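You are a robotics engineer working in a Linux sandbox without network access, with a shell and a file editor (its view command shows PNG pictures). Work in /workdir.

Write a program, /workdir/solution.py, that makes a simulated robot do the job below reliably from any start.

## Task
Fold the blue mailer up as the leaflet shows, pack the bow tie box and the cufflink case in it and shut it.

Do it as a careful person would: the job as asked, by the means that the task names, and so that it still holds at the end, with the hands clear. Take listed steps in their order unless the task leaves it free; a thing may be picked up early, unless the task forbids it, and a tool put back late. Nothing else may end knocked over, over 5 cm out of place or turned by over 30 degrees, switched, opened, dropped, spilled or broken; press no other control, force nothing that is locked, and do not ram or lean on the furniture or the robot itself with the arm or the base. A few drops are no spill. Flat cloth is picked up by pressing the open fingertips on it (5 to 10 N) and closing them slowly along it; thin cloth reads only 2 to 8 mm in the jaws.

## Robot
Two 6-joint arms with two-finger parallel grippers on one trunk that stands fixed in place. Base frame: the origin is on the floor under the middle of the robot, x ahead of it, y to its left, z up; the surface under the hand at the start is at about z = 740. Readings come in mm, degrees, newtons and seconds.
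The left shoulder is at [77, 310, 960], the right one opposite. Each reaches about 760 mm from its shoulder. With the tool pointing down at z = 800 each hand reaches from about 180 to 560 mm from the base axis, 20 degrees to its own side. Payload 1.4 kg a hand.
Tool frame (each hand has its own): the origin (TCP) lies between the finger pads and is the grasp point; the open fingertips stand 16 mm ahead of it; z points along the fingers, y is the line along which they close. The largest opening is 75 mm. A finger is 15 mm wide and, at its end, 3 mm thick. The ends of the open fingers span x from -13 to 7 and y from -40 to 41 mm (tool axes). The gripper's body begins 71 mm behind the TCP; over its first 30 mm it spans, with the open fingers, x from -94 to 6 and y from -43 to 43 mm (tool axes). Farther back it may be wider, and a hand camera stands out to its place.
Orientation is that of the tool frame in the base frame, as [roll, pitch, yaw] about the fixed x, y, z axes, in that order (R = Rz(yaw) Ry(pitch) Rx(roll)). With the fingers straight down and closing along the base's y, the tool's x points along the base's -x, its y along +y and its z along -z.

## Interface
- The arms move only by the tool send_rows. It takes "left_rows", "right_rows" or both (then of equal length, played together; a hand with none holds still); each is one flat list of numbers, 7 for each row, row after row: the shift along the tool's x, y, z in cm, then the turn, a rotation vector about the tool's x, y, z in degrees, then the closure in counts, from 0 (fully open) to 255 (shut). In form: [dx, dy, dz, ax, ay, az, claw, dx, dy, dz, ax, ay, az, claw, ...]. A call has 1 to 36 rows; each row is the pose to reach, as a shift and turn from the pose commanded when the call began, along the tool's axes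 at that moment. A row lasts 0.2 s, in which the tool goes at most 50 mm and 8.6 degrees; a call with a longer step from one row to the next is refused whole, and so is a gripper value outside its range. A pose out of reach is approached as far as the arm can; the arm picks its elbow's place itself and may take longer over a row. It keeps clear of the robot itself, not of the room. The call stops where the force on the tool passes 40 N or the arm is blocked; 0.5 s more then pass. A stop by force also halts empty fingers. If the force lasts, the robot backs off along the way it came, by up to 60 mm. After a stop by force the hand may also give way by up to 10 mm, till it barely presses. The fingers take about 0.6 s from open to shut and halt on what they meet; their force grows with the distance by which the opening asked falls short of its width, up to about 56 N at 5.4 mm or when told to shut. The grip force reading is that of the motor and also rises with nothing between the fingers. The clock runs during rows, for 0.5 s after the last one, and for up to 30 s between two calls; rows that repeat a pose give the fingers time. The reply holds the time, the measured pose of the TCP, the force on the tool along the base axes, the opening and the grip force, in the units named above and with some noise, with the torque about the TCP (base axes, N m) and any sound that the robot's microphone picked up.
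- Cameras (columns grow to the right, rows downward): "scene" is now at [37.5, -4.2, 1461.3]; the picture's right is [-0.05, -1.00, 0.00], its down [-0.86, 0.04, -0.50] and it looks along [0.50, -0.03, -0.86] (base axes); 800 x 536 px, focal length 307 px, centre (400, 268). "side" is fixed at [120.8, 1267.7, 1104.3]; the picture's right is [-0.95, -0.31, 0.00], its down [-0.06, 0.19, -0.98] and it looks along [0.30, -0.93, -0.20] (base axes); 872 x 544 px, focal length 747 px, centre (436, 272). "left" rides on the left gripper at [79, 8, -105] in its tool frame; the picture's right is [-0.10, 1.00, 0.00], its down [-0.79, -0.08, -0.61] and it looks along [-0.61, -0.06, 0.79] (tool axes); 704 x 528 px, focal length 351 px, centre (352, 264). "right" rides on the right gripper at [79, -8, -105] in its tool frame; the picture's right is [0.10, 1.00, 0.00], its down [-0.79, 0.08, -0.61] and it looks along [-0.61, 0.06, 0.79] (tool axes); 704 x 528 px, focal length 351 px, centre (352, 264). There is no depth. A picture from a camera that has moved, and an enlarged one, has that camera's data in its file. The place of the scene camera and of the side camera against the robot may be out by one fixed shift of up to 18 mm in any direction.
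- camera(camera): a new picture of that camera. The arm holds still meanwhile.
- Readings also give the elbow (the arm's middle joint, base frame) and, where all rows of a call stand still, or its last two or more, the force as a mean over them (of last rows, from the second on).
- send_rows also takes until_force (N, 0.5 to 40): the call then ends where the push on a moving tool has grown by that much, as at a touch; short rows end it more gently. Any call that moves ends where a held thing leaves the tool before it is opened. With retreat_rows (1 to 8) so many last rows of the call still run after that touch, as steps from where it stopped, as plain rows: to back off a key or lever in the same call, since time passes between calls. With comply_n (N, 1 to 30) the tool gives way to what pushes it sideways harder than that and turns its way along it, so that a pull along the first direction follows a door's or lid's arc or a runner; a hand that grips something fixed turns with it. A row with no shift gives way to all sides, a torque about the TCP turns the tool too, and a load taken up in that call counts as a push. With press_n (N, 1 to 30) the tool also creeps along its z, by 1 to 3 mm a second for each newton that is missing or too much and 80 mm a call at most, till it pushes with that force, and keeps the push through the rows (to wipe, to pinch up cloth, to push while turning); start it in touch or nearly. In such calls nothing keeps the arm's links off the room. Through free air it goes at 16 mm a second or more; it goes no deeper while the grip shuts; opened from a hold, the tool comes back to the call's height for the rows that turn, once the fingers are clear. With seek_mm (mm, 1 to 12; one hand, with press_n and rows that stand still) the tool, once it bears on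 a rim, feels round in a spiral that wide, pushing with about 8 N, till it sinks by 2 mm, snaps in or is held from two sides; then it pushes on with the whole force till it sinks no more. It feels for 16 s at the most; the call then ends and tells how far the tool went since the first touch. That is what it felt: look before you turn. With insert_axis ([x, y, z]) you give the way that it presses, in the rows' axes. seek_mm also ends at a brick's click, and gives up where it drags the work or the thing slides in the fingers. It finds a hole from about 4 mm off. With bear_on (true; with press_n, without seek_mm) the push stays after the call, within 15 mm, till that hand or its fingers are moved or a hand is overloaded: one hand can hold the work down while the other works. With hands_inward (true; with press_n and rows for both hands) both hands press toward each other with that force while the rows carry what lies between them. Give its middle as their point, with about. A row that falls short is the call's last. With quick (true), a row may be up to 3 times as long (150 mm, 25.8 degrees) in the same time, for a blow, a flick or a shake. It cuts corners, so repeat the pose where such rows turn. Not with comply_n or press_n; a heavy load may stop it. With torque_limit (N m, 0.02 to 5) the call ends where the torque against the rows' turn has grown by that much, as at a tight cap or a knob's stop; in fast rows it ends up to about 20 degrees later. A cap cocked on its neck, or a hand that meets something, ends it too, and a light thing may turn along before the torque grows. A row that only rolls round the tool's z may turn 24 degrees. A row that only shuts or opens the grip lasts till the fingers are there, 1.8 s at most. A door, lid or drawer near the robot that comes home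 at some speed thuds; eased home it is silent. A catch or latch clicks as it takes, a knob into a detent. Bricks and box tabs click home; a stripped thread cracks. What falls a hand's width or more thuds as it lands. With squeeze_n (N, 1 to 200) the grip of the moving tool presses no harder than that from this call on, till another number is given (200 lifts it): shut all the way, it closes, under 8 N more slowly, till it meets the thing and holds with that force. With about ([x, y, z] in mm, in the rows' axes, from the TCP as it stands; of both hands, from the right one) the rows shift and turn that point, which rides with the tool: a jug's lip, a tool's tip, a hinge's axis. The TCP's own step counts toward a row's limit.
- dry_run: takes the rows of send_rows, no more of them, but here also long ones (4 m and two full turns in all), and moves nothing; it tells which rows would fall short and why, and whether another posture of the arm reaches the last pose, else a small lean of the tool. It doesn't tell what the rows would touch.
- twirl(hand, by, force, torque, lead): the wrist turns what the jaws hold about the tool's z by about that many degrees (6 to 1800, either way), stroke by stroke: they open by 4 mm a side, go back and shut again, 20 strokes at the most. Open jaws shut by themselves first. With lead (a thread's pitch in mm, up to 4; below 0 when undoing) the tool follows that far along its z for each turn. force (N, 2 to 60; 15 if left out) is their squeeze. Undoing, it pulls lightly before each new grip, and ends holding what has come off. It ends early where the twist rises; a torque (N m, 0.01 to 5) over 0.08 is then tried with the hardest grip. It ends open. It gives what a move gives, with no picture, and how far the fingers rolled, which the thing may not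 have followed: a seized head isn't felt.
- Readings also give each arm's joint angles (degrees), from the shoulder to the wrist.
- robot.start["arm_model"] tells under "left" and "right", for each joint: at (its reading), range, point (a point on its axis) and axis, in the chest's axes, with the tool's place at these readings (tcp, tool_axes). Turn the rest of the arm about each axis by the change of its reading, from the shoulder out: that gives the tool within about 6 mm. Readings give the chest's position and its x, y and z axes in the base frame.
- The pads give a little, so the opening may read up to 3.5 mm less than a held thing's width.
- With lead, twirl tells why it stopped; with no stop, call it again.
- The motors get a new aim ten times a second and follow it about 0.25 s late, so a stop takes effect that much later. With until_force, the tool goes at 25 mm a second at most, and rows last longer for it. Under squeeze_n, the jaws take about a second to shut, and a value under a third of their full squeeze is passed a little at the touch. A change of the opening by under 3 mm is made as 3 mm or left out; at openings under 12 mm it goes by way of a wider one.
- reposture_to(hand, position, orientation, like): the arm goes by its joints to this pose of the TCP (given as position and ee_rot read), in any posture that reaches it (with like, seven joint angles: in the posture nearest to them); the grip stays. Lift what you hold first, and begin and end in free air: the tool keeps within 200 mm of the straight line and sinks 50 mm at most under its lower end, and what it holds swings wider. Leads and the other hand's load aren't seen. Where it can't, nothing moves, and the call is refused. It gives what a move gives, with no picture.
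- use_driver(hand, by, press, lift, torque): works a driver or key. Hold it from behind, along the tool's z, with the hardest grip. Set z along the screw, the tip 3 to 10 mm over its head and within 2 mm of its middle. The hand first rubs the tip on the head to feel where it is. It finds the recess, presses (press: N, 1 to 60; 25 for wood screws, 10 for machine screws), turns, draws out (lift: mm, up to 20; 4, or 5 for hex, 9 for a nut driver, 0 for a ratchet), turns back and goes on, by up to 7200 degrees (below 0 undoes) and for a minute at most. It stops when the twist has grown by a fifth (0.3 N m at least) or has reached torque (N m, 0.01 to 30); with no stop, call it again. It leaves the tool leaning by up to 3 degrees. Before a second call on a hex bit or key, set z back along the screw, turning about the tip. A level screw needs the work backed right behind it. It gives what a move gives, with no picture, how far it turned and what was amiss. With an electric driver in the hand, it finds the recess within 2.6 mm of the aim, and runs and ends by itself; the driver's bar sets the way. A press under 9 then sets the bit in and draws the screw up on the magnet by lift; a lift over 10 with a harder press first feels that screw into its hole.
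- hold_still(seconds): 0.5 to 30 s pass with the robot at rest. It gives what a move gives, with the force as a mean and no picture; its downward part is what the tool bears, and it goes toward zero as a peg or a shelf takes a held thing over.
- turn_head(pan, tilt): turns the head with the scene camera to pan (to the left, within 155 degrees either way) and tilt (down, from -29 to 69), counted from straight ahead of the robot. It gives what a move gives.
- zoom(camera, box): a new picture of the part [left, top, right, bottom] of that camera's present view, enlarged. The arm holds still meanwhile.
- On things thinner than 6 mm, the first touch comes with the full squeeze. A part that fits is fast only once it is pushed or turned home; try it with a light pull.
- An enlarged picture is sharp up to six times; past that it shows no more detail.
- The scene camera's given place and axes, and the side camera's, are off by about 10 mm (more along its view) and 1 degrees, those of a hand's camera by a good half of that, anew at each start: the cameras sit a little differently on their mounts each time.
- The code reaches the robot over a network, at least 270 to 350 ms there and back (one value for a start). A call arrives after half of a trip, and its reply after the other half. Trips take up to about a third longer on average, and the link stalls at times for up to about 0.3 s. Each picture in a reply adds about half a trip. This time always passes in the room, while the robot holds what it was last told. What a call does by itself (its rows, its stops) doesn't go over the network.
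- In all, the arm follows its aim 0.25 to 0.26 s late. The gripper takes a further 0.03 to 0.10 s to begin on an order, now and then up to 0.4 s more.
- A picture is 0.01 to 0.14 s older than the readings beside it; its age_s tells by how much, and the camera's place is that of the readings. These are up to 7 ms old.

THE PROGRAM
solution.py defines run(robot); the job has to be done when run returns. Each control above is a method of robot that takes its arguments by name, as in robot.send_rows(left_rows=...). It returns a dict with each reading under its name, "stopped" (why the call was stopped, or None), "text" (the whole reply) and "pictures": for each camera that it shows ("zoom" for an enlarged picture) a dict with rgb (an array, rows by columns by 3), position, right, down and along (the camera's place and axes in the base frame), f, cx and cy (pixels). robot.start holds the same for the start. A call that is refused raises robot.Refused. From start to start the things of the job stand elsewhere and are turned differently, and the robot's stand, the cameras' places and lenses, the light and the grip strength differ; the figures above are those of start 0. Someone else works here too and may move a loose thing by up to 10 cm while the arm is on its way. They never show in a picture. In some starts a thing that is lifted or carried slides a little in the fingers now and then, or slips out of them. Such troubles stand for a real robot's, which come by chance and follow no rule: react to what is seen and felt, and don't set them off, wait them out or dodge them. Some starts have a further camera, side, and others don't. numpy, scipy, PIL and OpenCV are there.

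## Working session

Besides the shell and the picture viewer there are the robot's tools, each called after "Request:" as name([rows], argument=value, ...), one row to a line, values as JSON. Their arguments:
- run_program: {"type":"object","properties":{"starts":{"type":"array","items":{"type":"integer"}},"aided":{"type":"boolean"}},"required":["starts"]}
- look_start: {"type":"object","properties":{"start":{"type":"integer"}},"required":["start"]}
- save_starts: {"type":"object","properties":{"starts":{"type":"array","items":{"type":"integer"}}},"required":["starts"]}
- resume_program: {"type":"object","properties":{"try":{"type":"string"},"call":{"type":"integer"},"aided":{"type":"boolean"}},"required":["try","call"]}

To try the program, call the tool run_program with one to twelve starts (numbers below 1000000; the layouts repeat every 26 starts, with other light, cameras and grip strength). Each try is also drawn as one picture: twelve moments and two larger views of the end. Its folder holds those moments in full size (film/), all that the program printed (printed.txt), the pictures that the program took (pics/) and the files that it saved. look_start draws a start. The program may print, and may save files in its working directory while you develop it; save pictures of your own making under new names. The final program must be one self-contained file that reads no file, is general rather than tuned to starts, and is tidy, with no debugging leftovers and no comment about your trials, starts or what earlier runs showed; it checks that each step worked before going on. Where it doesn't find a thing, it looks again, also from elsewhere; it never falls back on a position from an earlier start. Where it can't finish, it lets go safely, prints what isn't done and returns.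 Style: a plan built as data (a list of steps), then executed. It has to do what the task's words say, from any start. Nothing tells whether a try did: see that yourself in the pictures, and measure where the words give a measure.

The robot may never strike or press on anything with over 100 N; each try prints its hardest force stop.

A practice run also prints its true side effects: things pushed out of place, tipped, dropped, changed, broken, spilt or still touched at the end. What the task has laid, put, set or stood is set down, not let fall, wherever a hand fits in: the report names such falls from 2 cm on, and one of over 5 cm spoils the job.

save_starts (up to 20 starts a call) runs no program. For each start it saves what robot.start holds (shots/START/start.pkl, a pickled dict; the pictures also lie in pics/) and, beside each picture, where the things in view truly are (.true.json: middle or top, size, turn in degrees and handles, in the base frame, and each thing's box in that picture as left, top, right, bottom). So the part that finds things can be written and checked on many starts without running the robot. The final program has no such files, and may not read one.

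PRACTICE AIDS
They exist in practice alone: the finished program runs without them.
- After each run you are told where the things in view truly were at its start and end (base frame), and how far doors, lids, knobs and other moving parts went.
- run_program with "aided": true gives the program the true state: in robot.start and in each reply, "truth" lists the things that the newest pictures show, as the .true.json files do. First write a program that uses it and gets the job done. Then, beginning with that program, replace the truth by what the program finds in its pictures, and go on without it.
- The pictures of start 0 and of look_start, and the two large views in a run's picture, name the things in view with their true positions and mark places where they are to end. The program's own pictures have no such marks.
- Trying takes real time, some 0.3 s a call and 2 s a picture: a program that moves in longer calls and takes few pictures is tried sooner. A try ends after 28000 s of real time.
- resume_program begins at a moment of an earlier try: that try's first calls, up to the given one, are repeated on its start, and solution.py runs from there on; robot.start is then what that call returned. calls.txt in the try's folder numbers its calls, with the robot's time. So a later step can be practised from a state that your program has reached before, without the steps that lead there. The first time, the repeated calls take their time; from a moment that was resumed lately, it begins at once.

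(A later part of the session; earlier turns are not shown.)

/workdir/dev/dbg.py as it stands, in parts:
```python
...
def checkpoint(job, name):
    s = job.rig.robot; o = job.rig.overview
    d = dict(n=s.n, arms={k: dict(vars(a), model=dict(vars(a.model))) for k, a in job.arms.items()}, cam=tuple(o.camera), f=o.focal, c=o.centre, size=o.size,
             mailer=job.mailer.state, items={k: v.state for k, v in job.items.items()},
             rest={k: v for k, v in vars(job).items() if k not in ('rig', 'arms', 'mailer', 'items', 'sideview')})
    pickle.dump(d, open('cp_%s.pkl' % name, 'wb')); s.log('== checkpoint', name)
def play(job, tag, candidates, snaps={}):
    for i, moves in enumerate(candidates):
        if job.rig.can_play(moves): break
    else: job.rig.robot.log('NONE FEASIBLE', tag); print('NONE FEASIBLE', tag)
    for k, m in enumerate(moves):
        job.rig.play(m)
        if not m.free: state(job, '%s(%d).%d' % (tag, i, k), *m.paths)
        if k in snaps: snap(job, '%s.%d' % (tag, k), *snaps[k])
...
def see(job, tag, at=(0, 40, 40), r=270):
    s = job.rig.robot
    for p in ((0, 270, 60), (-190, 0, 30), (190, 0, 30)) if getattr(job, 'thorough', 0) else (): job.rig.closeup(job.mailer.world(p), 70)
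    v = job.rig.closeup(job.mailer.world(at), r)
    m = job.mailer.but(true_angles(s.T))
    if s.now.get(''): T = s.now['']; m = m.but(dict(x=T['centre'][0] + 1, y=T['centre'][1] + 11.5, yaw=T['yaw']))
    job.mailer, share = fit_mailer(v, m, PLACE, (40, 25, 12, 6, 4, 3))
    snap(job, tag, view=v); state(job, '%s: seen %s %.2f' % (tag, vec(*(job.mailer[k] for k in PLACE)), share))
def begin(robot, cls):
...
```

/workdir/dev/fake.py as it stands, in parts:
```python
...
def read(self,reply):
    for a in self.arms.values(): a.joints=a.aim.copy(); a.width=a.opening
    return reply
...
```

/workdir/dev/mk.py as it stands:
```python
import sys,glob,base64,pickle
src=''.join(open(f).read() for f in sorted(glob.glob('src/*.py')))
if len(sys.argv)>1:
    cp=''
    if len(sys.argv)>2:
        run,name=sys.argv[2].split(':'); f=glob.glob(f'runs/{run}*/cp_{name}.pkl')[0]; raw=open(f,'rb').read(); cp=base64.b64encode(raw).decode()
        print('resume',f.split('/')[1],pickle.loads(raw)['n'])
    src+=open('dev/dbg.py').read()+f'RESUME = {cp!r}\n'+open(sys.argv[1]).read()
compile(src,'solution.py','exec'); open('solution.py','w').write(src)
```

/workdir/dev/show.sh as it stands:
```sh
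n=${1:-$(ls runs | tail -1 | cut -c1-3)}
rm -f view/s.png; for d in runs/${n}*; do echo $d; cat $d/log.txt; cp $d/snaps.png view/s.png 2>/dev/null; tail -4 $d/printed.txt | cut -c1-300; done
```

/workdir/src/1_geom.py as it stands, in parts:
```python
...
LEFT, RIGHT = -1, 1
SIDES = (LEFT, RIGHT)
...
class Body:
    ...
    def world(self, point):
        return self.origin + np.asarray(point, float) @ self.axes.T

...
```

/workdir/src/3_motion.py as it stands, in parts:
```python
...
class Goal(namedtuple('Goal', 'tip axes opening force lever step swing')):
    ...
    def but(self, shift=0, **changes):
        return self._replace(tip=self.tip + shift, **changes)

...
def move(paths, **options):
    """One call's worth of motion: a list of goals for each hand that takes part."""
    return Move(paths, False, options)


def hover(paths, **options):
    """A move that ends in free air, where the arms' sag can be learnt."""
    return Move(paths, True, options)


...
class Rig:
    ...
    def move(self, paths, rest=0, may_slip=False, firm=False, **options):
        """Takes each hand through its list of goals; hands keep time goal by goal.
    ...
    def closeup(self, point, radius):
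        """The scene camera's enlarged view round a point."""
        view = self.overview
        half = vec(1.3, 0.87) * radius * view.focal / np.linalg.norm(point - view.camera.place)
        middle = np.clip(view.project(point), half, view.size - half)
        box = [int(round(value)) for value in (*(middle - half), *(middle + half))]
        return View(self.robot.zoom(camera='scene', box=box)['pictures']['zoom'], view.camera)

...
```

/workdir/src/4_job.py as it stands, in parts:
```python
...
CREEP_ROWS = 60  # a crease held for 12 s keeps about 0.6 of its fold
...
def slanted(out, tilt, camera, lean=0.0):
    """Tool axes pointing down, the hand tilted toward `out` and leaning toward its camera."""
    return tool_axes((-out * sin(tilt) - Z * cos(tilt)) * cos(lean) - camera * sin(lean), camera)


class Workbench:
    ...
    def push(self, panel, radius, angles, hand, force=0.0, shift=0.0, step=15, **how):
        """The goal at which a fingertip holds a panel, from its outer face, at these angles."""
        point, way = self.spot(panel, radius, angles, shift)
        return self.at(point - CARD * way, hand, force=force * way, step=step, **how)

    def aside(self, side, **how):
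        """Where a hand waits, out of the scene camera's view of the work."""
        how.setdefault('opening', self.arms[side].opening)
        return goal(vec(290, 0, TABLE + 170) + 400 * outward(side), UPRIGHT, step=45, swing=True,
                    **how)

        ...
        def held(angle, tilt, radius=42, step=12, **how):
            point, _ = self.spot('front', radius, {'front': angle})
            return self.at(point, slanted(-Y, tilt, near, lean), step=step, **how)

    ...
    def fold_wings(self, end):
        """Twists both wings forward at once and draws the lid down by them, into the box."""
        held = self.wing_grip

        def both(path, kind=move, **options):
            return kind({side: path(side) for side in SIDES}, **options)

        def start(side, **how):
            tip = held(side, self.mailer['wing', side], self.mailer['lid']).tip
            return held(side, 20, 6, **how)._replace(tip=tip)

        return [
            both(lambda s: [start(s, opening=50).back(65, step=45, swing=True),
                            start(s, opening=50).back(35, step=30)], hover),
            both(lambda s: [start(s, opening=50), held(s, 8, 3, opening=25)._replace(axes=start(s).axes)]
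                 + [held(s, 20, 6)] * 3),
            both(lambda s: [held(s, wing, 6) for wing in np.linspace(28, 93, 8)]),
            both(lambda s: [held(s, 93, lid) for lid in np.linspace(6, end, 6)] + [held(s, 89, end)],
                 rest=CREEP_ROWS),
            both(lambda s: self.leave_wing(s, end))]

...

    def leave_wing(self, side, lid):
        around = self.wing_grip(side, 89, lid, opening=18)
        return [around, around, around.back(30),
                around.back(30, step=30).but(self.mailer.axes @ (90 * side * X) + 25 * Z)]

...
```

```bash
cd /workdir && sh dev/show.sh
```

```text
runs/043_start4
158/414s wings(1).1 r tip[130.2  41.8 141.5] F[ 0.9  5.4 -0.2] w2.1 l tip[-127.6   42.1  142.5] F[0.1 5.7 0.5] w2.1 lLw=20 L=4 rLw=19 tf=16 M[437.0, -11.0, 742.0] y-88 t0
159/418s wings(1).2 r tip[ 84.8  12.1 138. ] F[ 5.4 -4.9  0.3] w2.1 l tip[-84.4  11.3 139.5] F[-5.2 -4.7  0.4] w2.1 lLw=92 L=4 rLw=92 tf=16 M[437.0, -10.0, 742.0] y-88 t0
161/433s wings(1).3 r tip[ 91.5 -19.1  99.9] F[-0.4  0.4  1.9] w2.1 l tip[-87.3 -18.5 101. ] F[ 0.2 -0.3  3. ] w2.1 fw=89 lLw=89 L=37 rLw=89 M[438.0, -12.0, 742.0] y-89 t0
162/436s wings(1).4 r tip[176.  -48.5 132.8] F[-2.8  1.9 -5.2] w18.0 l tip[-175.9  -47.3  132.2] F[ 4.4  0.8 -3.8] w18.0 fw=89 lLw=51 rLw=65 tf=16 M[438.0, -12.0, 741.0] y-89 t0
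164/439s wings: seen [439.1  -0.3 -88.3] 0.35 fw=89 lLw=51 rLw=58 tf=16 M[438.0, -12.0, 741.0] y-89 t0
164/439s == checkpoint wings
168/462s lower(0).1 r tip[  1.8 -62.1 128.5] F[-1.4  3.5 -0. ] w0.0 bw=91 fw=89 lLw=50 L=15 rLw=50 tf=17 M[445.0, 1.0, 741.0] y-88 t0
171/466s lower(0).2 r tip[  0.5  -6.5 236.2] F[  4.8 -10.6  -5.6] w0.0 bw=91 fw=89 lLw=50 L=15 rLw=50 tf=17 M[445.0, 1.0, 741.0] y-88 t0
173/470s lower: seen [449.4  10.5 -85.5] 0.62 fw=90 lLw=50 rLw=50 tf=16 M[448.0, -2.0, 741.0] y-86 t0
173/470s == checkpoint lower
175/480s shut(0).1 r tip[ -0.6 -21.1 180.6] F[-0.2  3.7  6. ] w70.5 bw=90 lLw=50 L=23 rLw=49 tf=82 M[447.0, -2.0, 750.0] y-86 t8
176/481s shut(0).2 l tip[-3.2 67.7 49.7] F[ 3.2  8.3 -1.3] w0.0 bw=91 lLw=49 L=23 rLw=48 tf=81 M[443.0, -1.0, 749.0] y-85 t7
178/483s shut(0).3 l tip[-1.4 56.8 51.4] F[-0.9  0.6 -0.8] w0.0 r tip[  3.1 -31.3 149.1] F[-1.9  4.5  1.4] w74.4 bw=91 fw=90 lLw=47 L=22 rLw=46 tf=46 M[430.0, 0.0, 742.0] y-82 t0
179/484s shut(0).4 l tip[ 1.  55.4 51.5] F[ 1.4  2.9 -0.7] w0.0 r tip[  0.2 -32.2 139. ] F[-1.6  4.1  1.8] w66.9 bw=91 fw=90 lLw=47 L=22 rLw=46 tf=51 M[417.0, 0.0, 742.0] y-87 t0
181/486s shut(0).5 l tip[ 3.2 57.2 54.9] F[ 1.4  2.8 -0.2] w0.0 r tip[ -2.8 -22.1 137.9] F[ 2.8 -1.7  5. ] w54.3 bw=91 fw=90 lLw=46 L=23 rLw=45 tf=63 M[417.0, 2.0, 742.0] y-87 t0
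182/488s shut(0).6 l tip[ 3.3 61.1 59.1] F[-0.5 -2.  -1. ] w0.0 r tip[ -4.3 -16.4 138. ] F[ 2.2 -1.5  6.1] w45.0 bw=91 fw=90 lLw=45 L=24 rLw=44 tf=70 M[416.0, 3.0, 742.0] y-86 t0
184/490s shut(0).7 l tip[ 3.1 61.5 58.7] F[1.5 2.9 0.4] w0.0 r tip[ -5.7 -15.8 139.6] F[ 2.7  1.4 11.3] w41.1 bw=91 fw=90 lLw=41 L=24 rLw=40 tf=74 M[416.0, 3.0, 742.0] y-87 t0
185/492s shut(0).8 l tip[ 1.8 62.2 57.5] F[ 0.4 -1.3  0.5] w0.0 r tip[ -5.6 -16.5 138.7] F[ 3.4  2.3 16.8] w40.5 bw=91 fw=90 lLw=38 L=26 rLw=37 tf=76 M[416.0, 4.0, 742.0] y-87 t0
187/494s shut(0).9 l tip[-0.7 72.4 60.5] F[ 2.3  3.1 -0.6] w0.0 r tip[ -5.2 -18.9 136.2] F[ 3.2  1.2 17.4] w40.5 bw=91 fw=90 lLw=33 L=27 rLw=33 tf=76 M[416.0, 4.0, 742.0] y-87 t0
190/510s shut(0).10 l tip[ 0.7 65.4 55.7] F[ 0.5  1.8 -0.3] w0.0 r tip[-14.2 -29.2  97.9] F[ 2.1 -3.4 15.3] w56.7 bw=91 fw=90 lLw=14 L=38 rLw=14 tf=77 M[423.0, 7.0, 742.0] y-87 t0
192/513s shut(0).11 r tip[ -2.7 -43.6 112.5] F[-0.  -1.4 -2.6] w56.1 bw=91 fw=90 lLw=27 L=28 rLw=27 tf=77 M[398.0, -5.0, 742.0] y-85 t0
193/515s shut(0).12 l tip[-100.7   75.3  111.7] F[-0.1 -0.7 -3.1] w0.0 r tip[  1.5 -50.  162.6] F[-0.9  0.2 -3.1] w55.8 bw=91 fw=90 lLw=28 L=17 rLw=28 tf=77 M[402.0, -11.0, 781.0] y-85 t9
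195/519s shut: seen [ 259.  -345.5  180. ] nan bw=90 fw=90 lLw=28 L=17 rLw=28 tf=77 M[258.0, -357.0, 813.0] y180 t32
solution.py:430: RuntimeWarning: invalid value encountered in scalar divide
  return mailer, np.sum(np.abs(residuals(x)) < reaches[-1] / 2) / len(ok)
```

View /workdir/view/s.png

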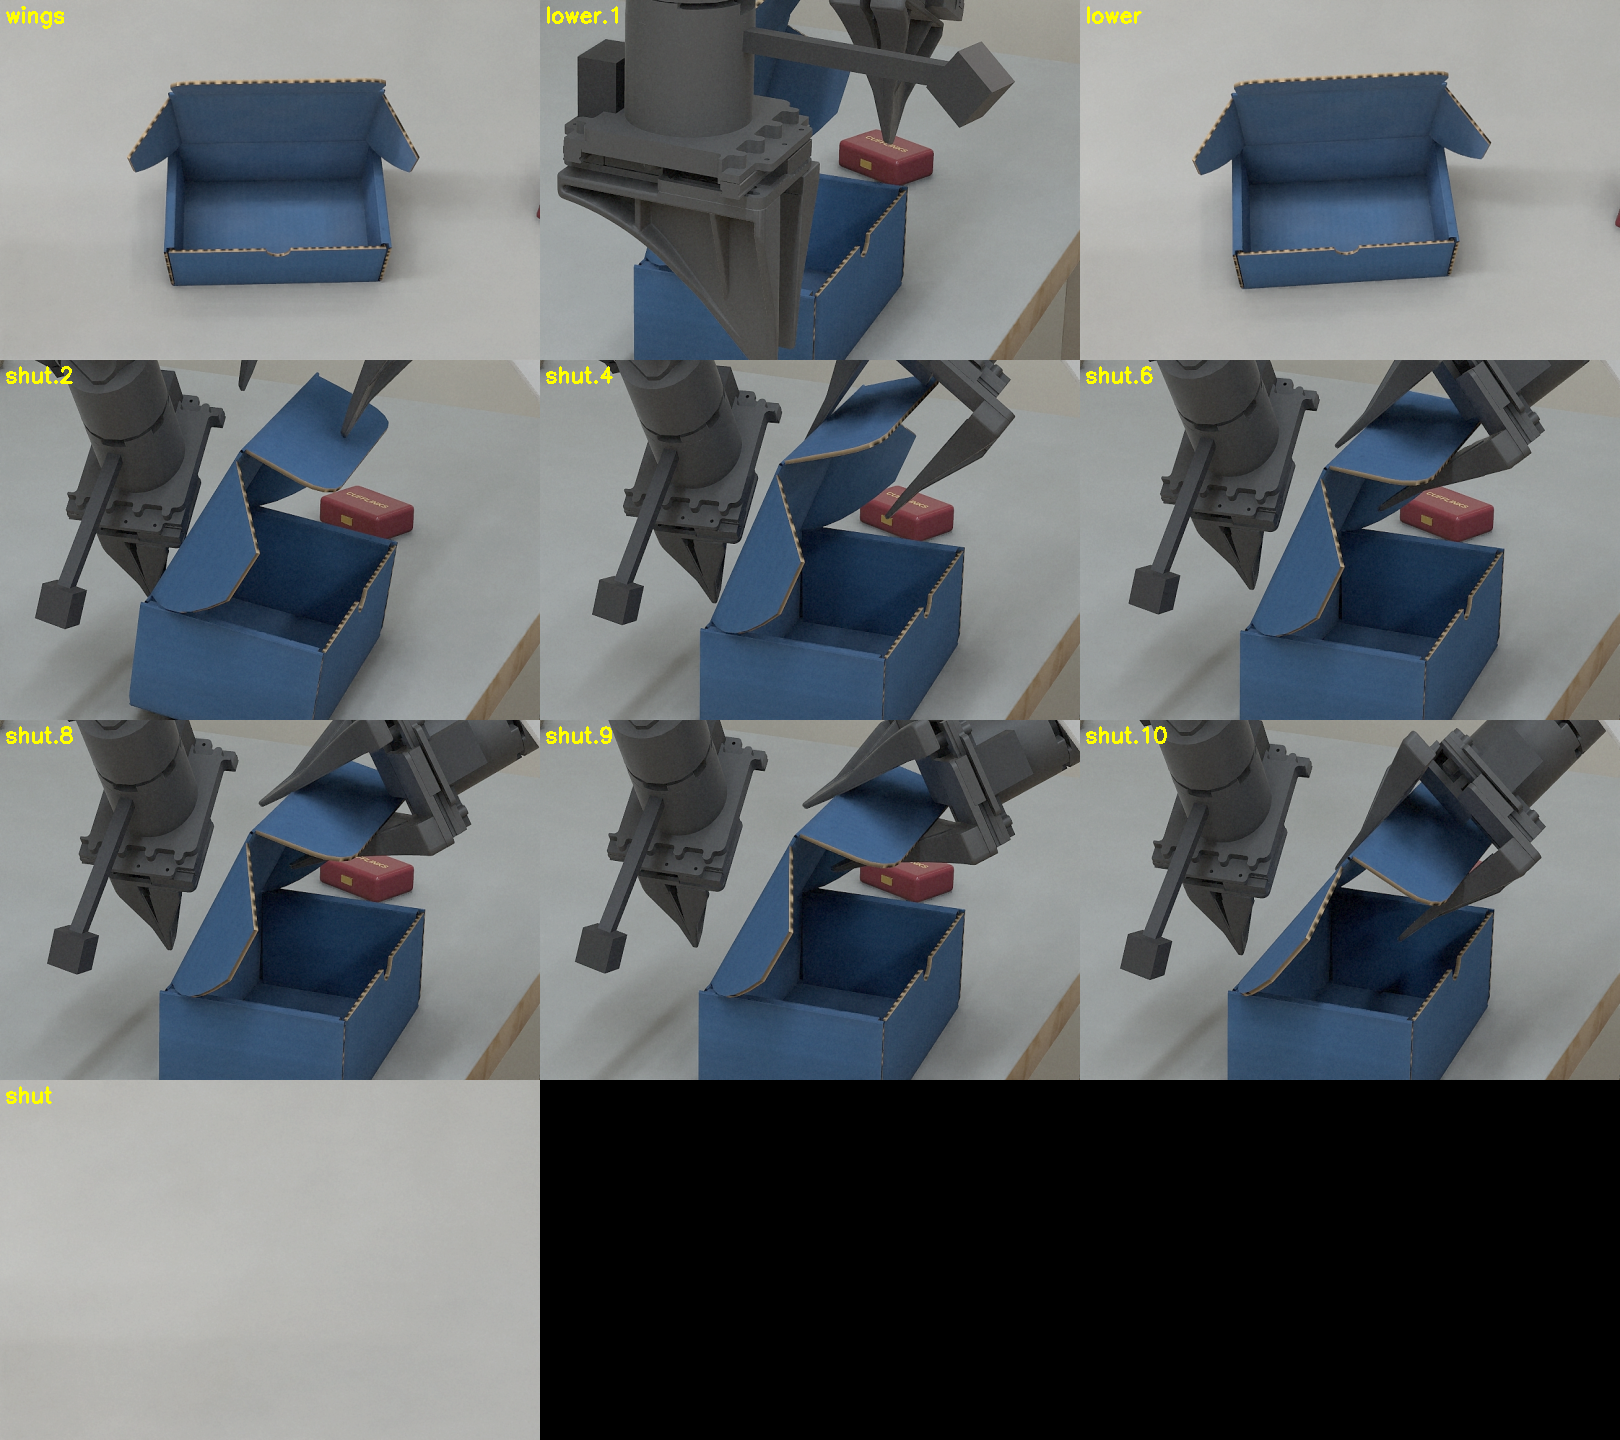

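```bash
cd /workdir
python3 - <<'E'
s=open('src/4_job.py').read()
a=s.index("            both(lambda s: [held(s, 93, lid)"); b=s.index("    def leave_wing")
s=s[:a]+'''            both(lambda s: [held(s, 93, lid) for lid in np.linspace(6, end, 6)] + [held(s, 89, end)])]

    def lower_lid(self, side, lean, lid, end):
        """One hand leaves its wing and presses the lid further down by the tuck flap."""
        def pressed(angle, bend=6, force=0.0):
            return self.push('tuck', 22, {'lid': angle, 'tuck': self.mailer['tuck'] + bend},
                             slanted(-Y, 0, side * X, lean), force, step=12)

        land, away = pressed(lid - 2, 0), self.mailer.axes @ (side * X)
        return [move({side: self.leave_wing(side, lid)}),
                hover({side: [land.but(150 * away + 50 * Z, step=45, swing=True),
                              land.but(35 * Z, step=30), land.but(15 * Z, step=30)]}),
                move({side: [land]}),
                move({-side: self.leave_wing(-side, lid)}),
                move({side: [pressed(angle, force=angle / 45) for angle in np.linspace(lid, end, 6)]},
                     rest=CREEP_ROWS),
                move({side: [pressed(angle, 0) for angle in np.linspace(end - 8, 28, 5)]
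                      + [pressed(28, 0).but(40 * Z, step=30)]})]

'''+s[b:]
open('src/4_job.py','w').write(s)
s=open('dev/dbg.py').read()
s=s.replace("for p in ((0, 270, 60), (-190, 0, 30), (190, 0, 30)) if getattr(job, 'thorough', 0) else (): job.rig.closeup(job.mailer.world(p), 70)","for p in getattr(job, 'peeks', ()): job.rig.closeup(job.mailer.world(p), 60)")
open('dev/dbg.py','w').write(s)
E
cat > dev/x.py <<'E'
def run(robot):
    j=begin(robot,Workbench); log=j.rig.robot.log; j.only=('L','tf','lLw','rLw','fw','bw'); fake=type(robot).__name__=='Fake'
    j.peeks=[(0,20,110)]
    def away(): j.rig.play(hover({s:[j.aside(s)] for s in SIDES}))
    at=('side',(0,0,100),130)
    play(j,'wings',[j.fold_wings(39)])
    play(j,'lower',[j.lower_lid(RIGHT,l,39,72) for l in (25,15,35)],{3:at,4:at,5:at})
    away(); see(j,'lower',r=200); checkpoint(j,'lower')
E
python3 dev/mk.py dev/x.py 040:box && python3 dev/fake.py '' 415,0,-90
```

```text
resume 040_start4 156
   lower [1, 0, 1]
 ok, sim time 47
415,0,-90 ok, sim time 47
```

Request:
resume_program(try="040_start4", call=156, aided=true)

```text
start 4: the program ran to its end; ended at 459 s after 18 calls; force stops 0; side effects: none; picture: runs/044_start4/film.png
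truly, at the start (base frame, mm): blue mailer middle [447.0, 2.0, 741.0], turned 38.0 degrees; bow tie box middle [533.0, 450.0, 749.0], turned 56.0 degrees; blue mailer inside top [444.0, 5.0, 743.0], turned 38.0 degrees; cufflink case middle [506.0, -296.0, 751.0], turned 116.0 degrees; blue mailer tuck flap middle [282.0, 217.0, 741.0], turned to -0.0 degrees (shut 90.0, open 0.0); blue mailer right lid wing middle [423.0, 216.0, 741.0], turned to 0.0 degrees (shut 90.0, open 0.0); blue mailer left front ear middle [406.0, -144.0, 741.0], turned to -0.0 degrees (shut 90.0, open 0.0); blue mailer left inner wall middle [284.0, -123.0, 741.0], turned to -0.0 degrees (shut 90.0, open 0.0); blue mailer lid middle [335.0, 148.0, 741.0], turned to -0.0 degrees (shut 90.0, open 0.0)
truly, at the end (base frame, mm): blue mailer middle [439.0, -14.0, 741.0], turned -89.0 degrees; bow tie box middle [533.0, 450.0, 749.0], turned 56.0 degrees; cufflink case middle [473.0, -305.0, 751.0], turned 156.0 degrees; blue mailer right front ear middle [408.0, -109.0, 774.0], turned to 89.5 degrees (shut 90.0, open 0.0); blue mailer right wall top middle [441.0, -109.0, 809.0], turned to 85.4 degrees (shut 90.0, open 0.0); blue mailer right lid wing middle [437.0, -101.0, 821.0], turned to 88.4 degrees (shut 90.0, open 0.0); blue mailer left wall top middle [437.0, 82.0, 809.0], turned to 86.0 degrees (shut 90.0, open 0.0); blue mailer left lid wing middle [433.0, 74.0, 821.0], turned to 88.4 degrees (shut 90.0, open 0.0); blue mailer left front ear middle [404.0, 81.0, 774.0], turned to 89.5 degrees (shut 90.0, open 0.0); blue mailer right outer wall middle [441.0, -112.0, 775.0], turned to 89.6 degrees (shut 90.0, open 0.0); blue mailer left outer wall middle [437.0, 85.0, 775.0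], turned to 89.6 degrees (shut 90.0, open 0.0); blue mailer right inner wall middle [441.0, -105.0, 776.0], turned to 94.0 degrees (shut 90.0, open 0.0); blue mailer left inner wall middle [437.0, 78.0, 776.0], turned to 93.4 degrees (shut 90.0, open 0.0); blue mailer tuck flap middle [374.0, -15.0, 882.0], turned to 18.0 degrees (shut 90.0, open 0.0); blue mailer front wall middle [380.0, -15.0, 775.0], turned to 89.4 degrees (shut 90.0, open 0.0); blue mailer lid middle [450.0, -13.0, 841.0], turned to 54.5 degrees (shut 90.0, open 0.0)
truly, parts that move: blue mailer tuck flap turns from 90 (shut) to 0 (open) degrees: -0 at the start, -0 to 20.3 on the way, 18 at the end; blue mailer right lid wing turns from 90 (shut) to 0 (open) degrees: 0 at the start, 0 to 92.3 on the way, 88.4 at the end; blue mailer left front ear turns from 90 (shut) to 0 (open) degrees: -0 at the start, -0 to 89.5 on the way, 89.5 at the end; blue mailer left inner wall turns from 90 (shut) to 0 (open) degrees: -0 at the start, -0 to 93.4 on the way, 93.4 at the end; blue mailer lid turns from 90 (shut) to 0 (open) degrees: -0 at the start, -1 to 70.4 on the way, 54.5 at the end; blue mailer left lid wing turns from 90 (shut) to 0 (open) degrees: 0.3 at the start, 0.3 to 92.9 on the way, 88.4 at the end; blue mailer left wall top turns from 90 (shut) to 0 (open) degrees: 86 at the start, 86 to 86 on the way, 86 at the end; blue mailer right wall top turns from 90 (shut) to 0 (open) degrees: 85.4 at the start, 85.4 to 85.4 on the way, 85.4 at the end
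```

```bash
cd /workdir && sh dev/show.sh
```

```text
runs/044_start4
158/414s wings(0).1 r tip[129.9  41.2 141.5] F[ 1.1  5.3 -0.1] w2.1 l tip[-127.5   43.8  143.9] F[-0.   6.2  1. ] w2.1 lLw=21 L=4 rLw=18 tf=16 M[437.0, -10.0, 742.0] y-89 t0
159/418s wings(0).2 r tip[ 85.9  13.2 138.3] F[ 4.7 -5.7  0.3] w2.1 l tip[-83.1  12.9 141.1] F[-4.8 -5.1  0.4] w2.1 lLw=93 L=4 rLw=92 tf=16 M[437.0, -11.0, 742.0] y-88 t0
160/420s wings(0).3 r tip[ 92.1 -19.2 102.9] F[-0.1 -0.2  4. ] w2.1 l tip[-86.5 -17.9 104.3] F[-0.  -0.6  3.1] w2.1 lLw=90 L=36 rLw=88 tf=16 M[439.0, -13.0, 743.0] y-89 t1
161/423s lower(0).0 r tip[175.7 -47.8 132.3] F[-1.5  2.7 -1.7] w18.0 fw=89 lLw=90 L=36 rLw=87 tf=16 M[439.0, -13.0, 743.0] y-89 t1
163/430s lower(0).2 r tip[ -1.2 -22.2 179.4] F[-2.7  5.2  3.9] w0.0 bw=91 fw=89 lLw=90 L=36 rLw=87 tf=19 M[440.0, -13.0, 742.0] y-88 t1
164/433s lower(0).3 l tip[-175.2  -46.8  135.2] F[ 3.   2.  -3.1] w18.0 bw=91 fw=89 lLw=87 L=36 rLw=87 tf=19 M[440.0, -14.0, 742.0] y-89 t1
168/450s lower(0).4 r tip[ -1.4 -69.  108.3] F[-0.1  0.9  2.4] w0.0 fw=89 lLw=89 L=70 rLw=89 tf=20 M[439.0, -14.0, 744.0] y-89 t2
170/454s lower(0).5 r tip[  0.4  -3.7 227.3] F[ 2.7 -7.5 -2.6] w0.0 bw=91 fw=89 lLw=88 L=54 rLw=88 tf=18 M[439.0, -14.0, 741.0] y-89 t0
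174/458s lower: seen [440.   -1.6 -88.4] 0.50 fw=89 lLw=88 rLw=88 tf=18 M[439.0, -14.0, 741.0] y-89 t0
174/458s == checkpoint lower
```

View /workdir/view/s.png

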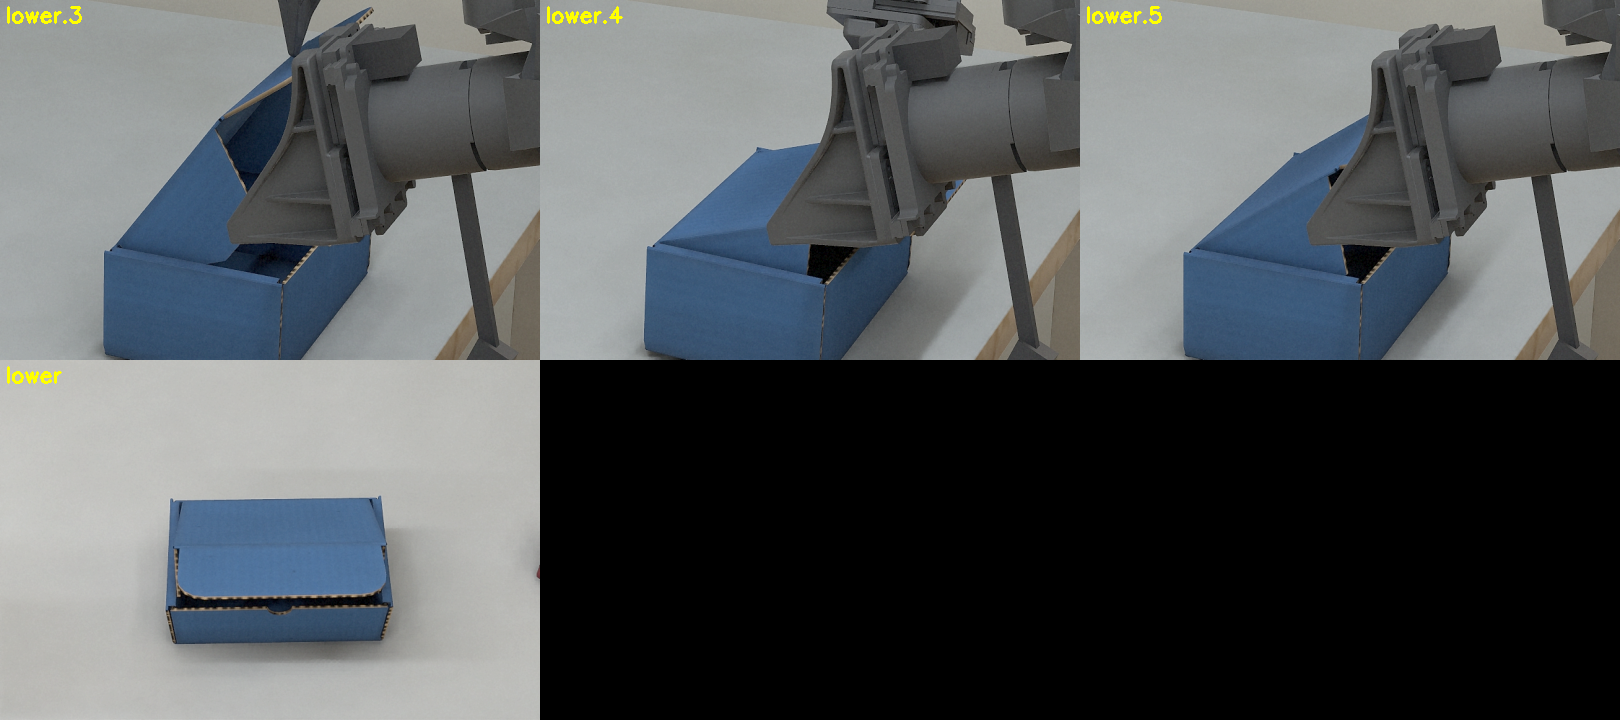

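```bash
cd /workdir && wc -l src/*.py dev/*.py
```

```text
  202 src/1_geom.py
  370 src/2_vision.py
  229 src/3_motion.py
  441 src/4_job.py
   91 dev/dbg.py
   22 dev/e1.py
   29 dev/e2.py
   50 dev/fake.py
   16 dev/hid.py
   20 dev/hid2.py
  131 dev/lib0.py
    9 dev/mk.py
   17 dev/montage.py
   56 dev/rect.py
    4 dev/v.py
    8 dev/x.py
 1695 total
```

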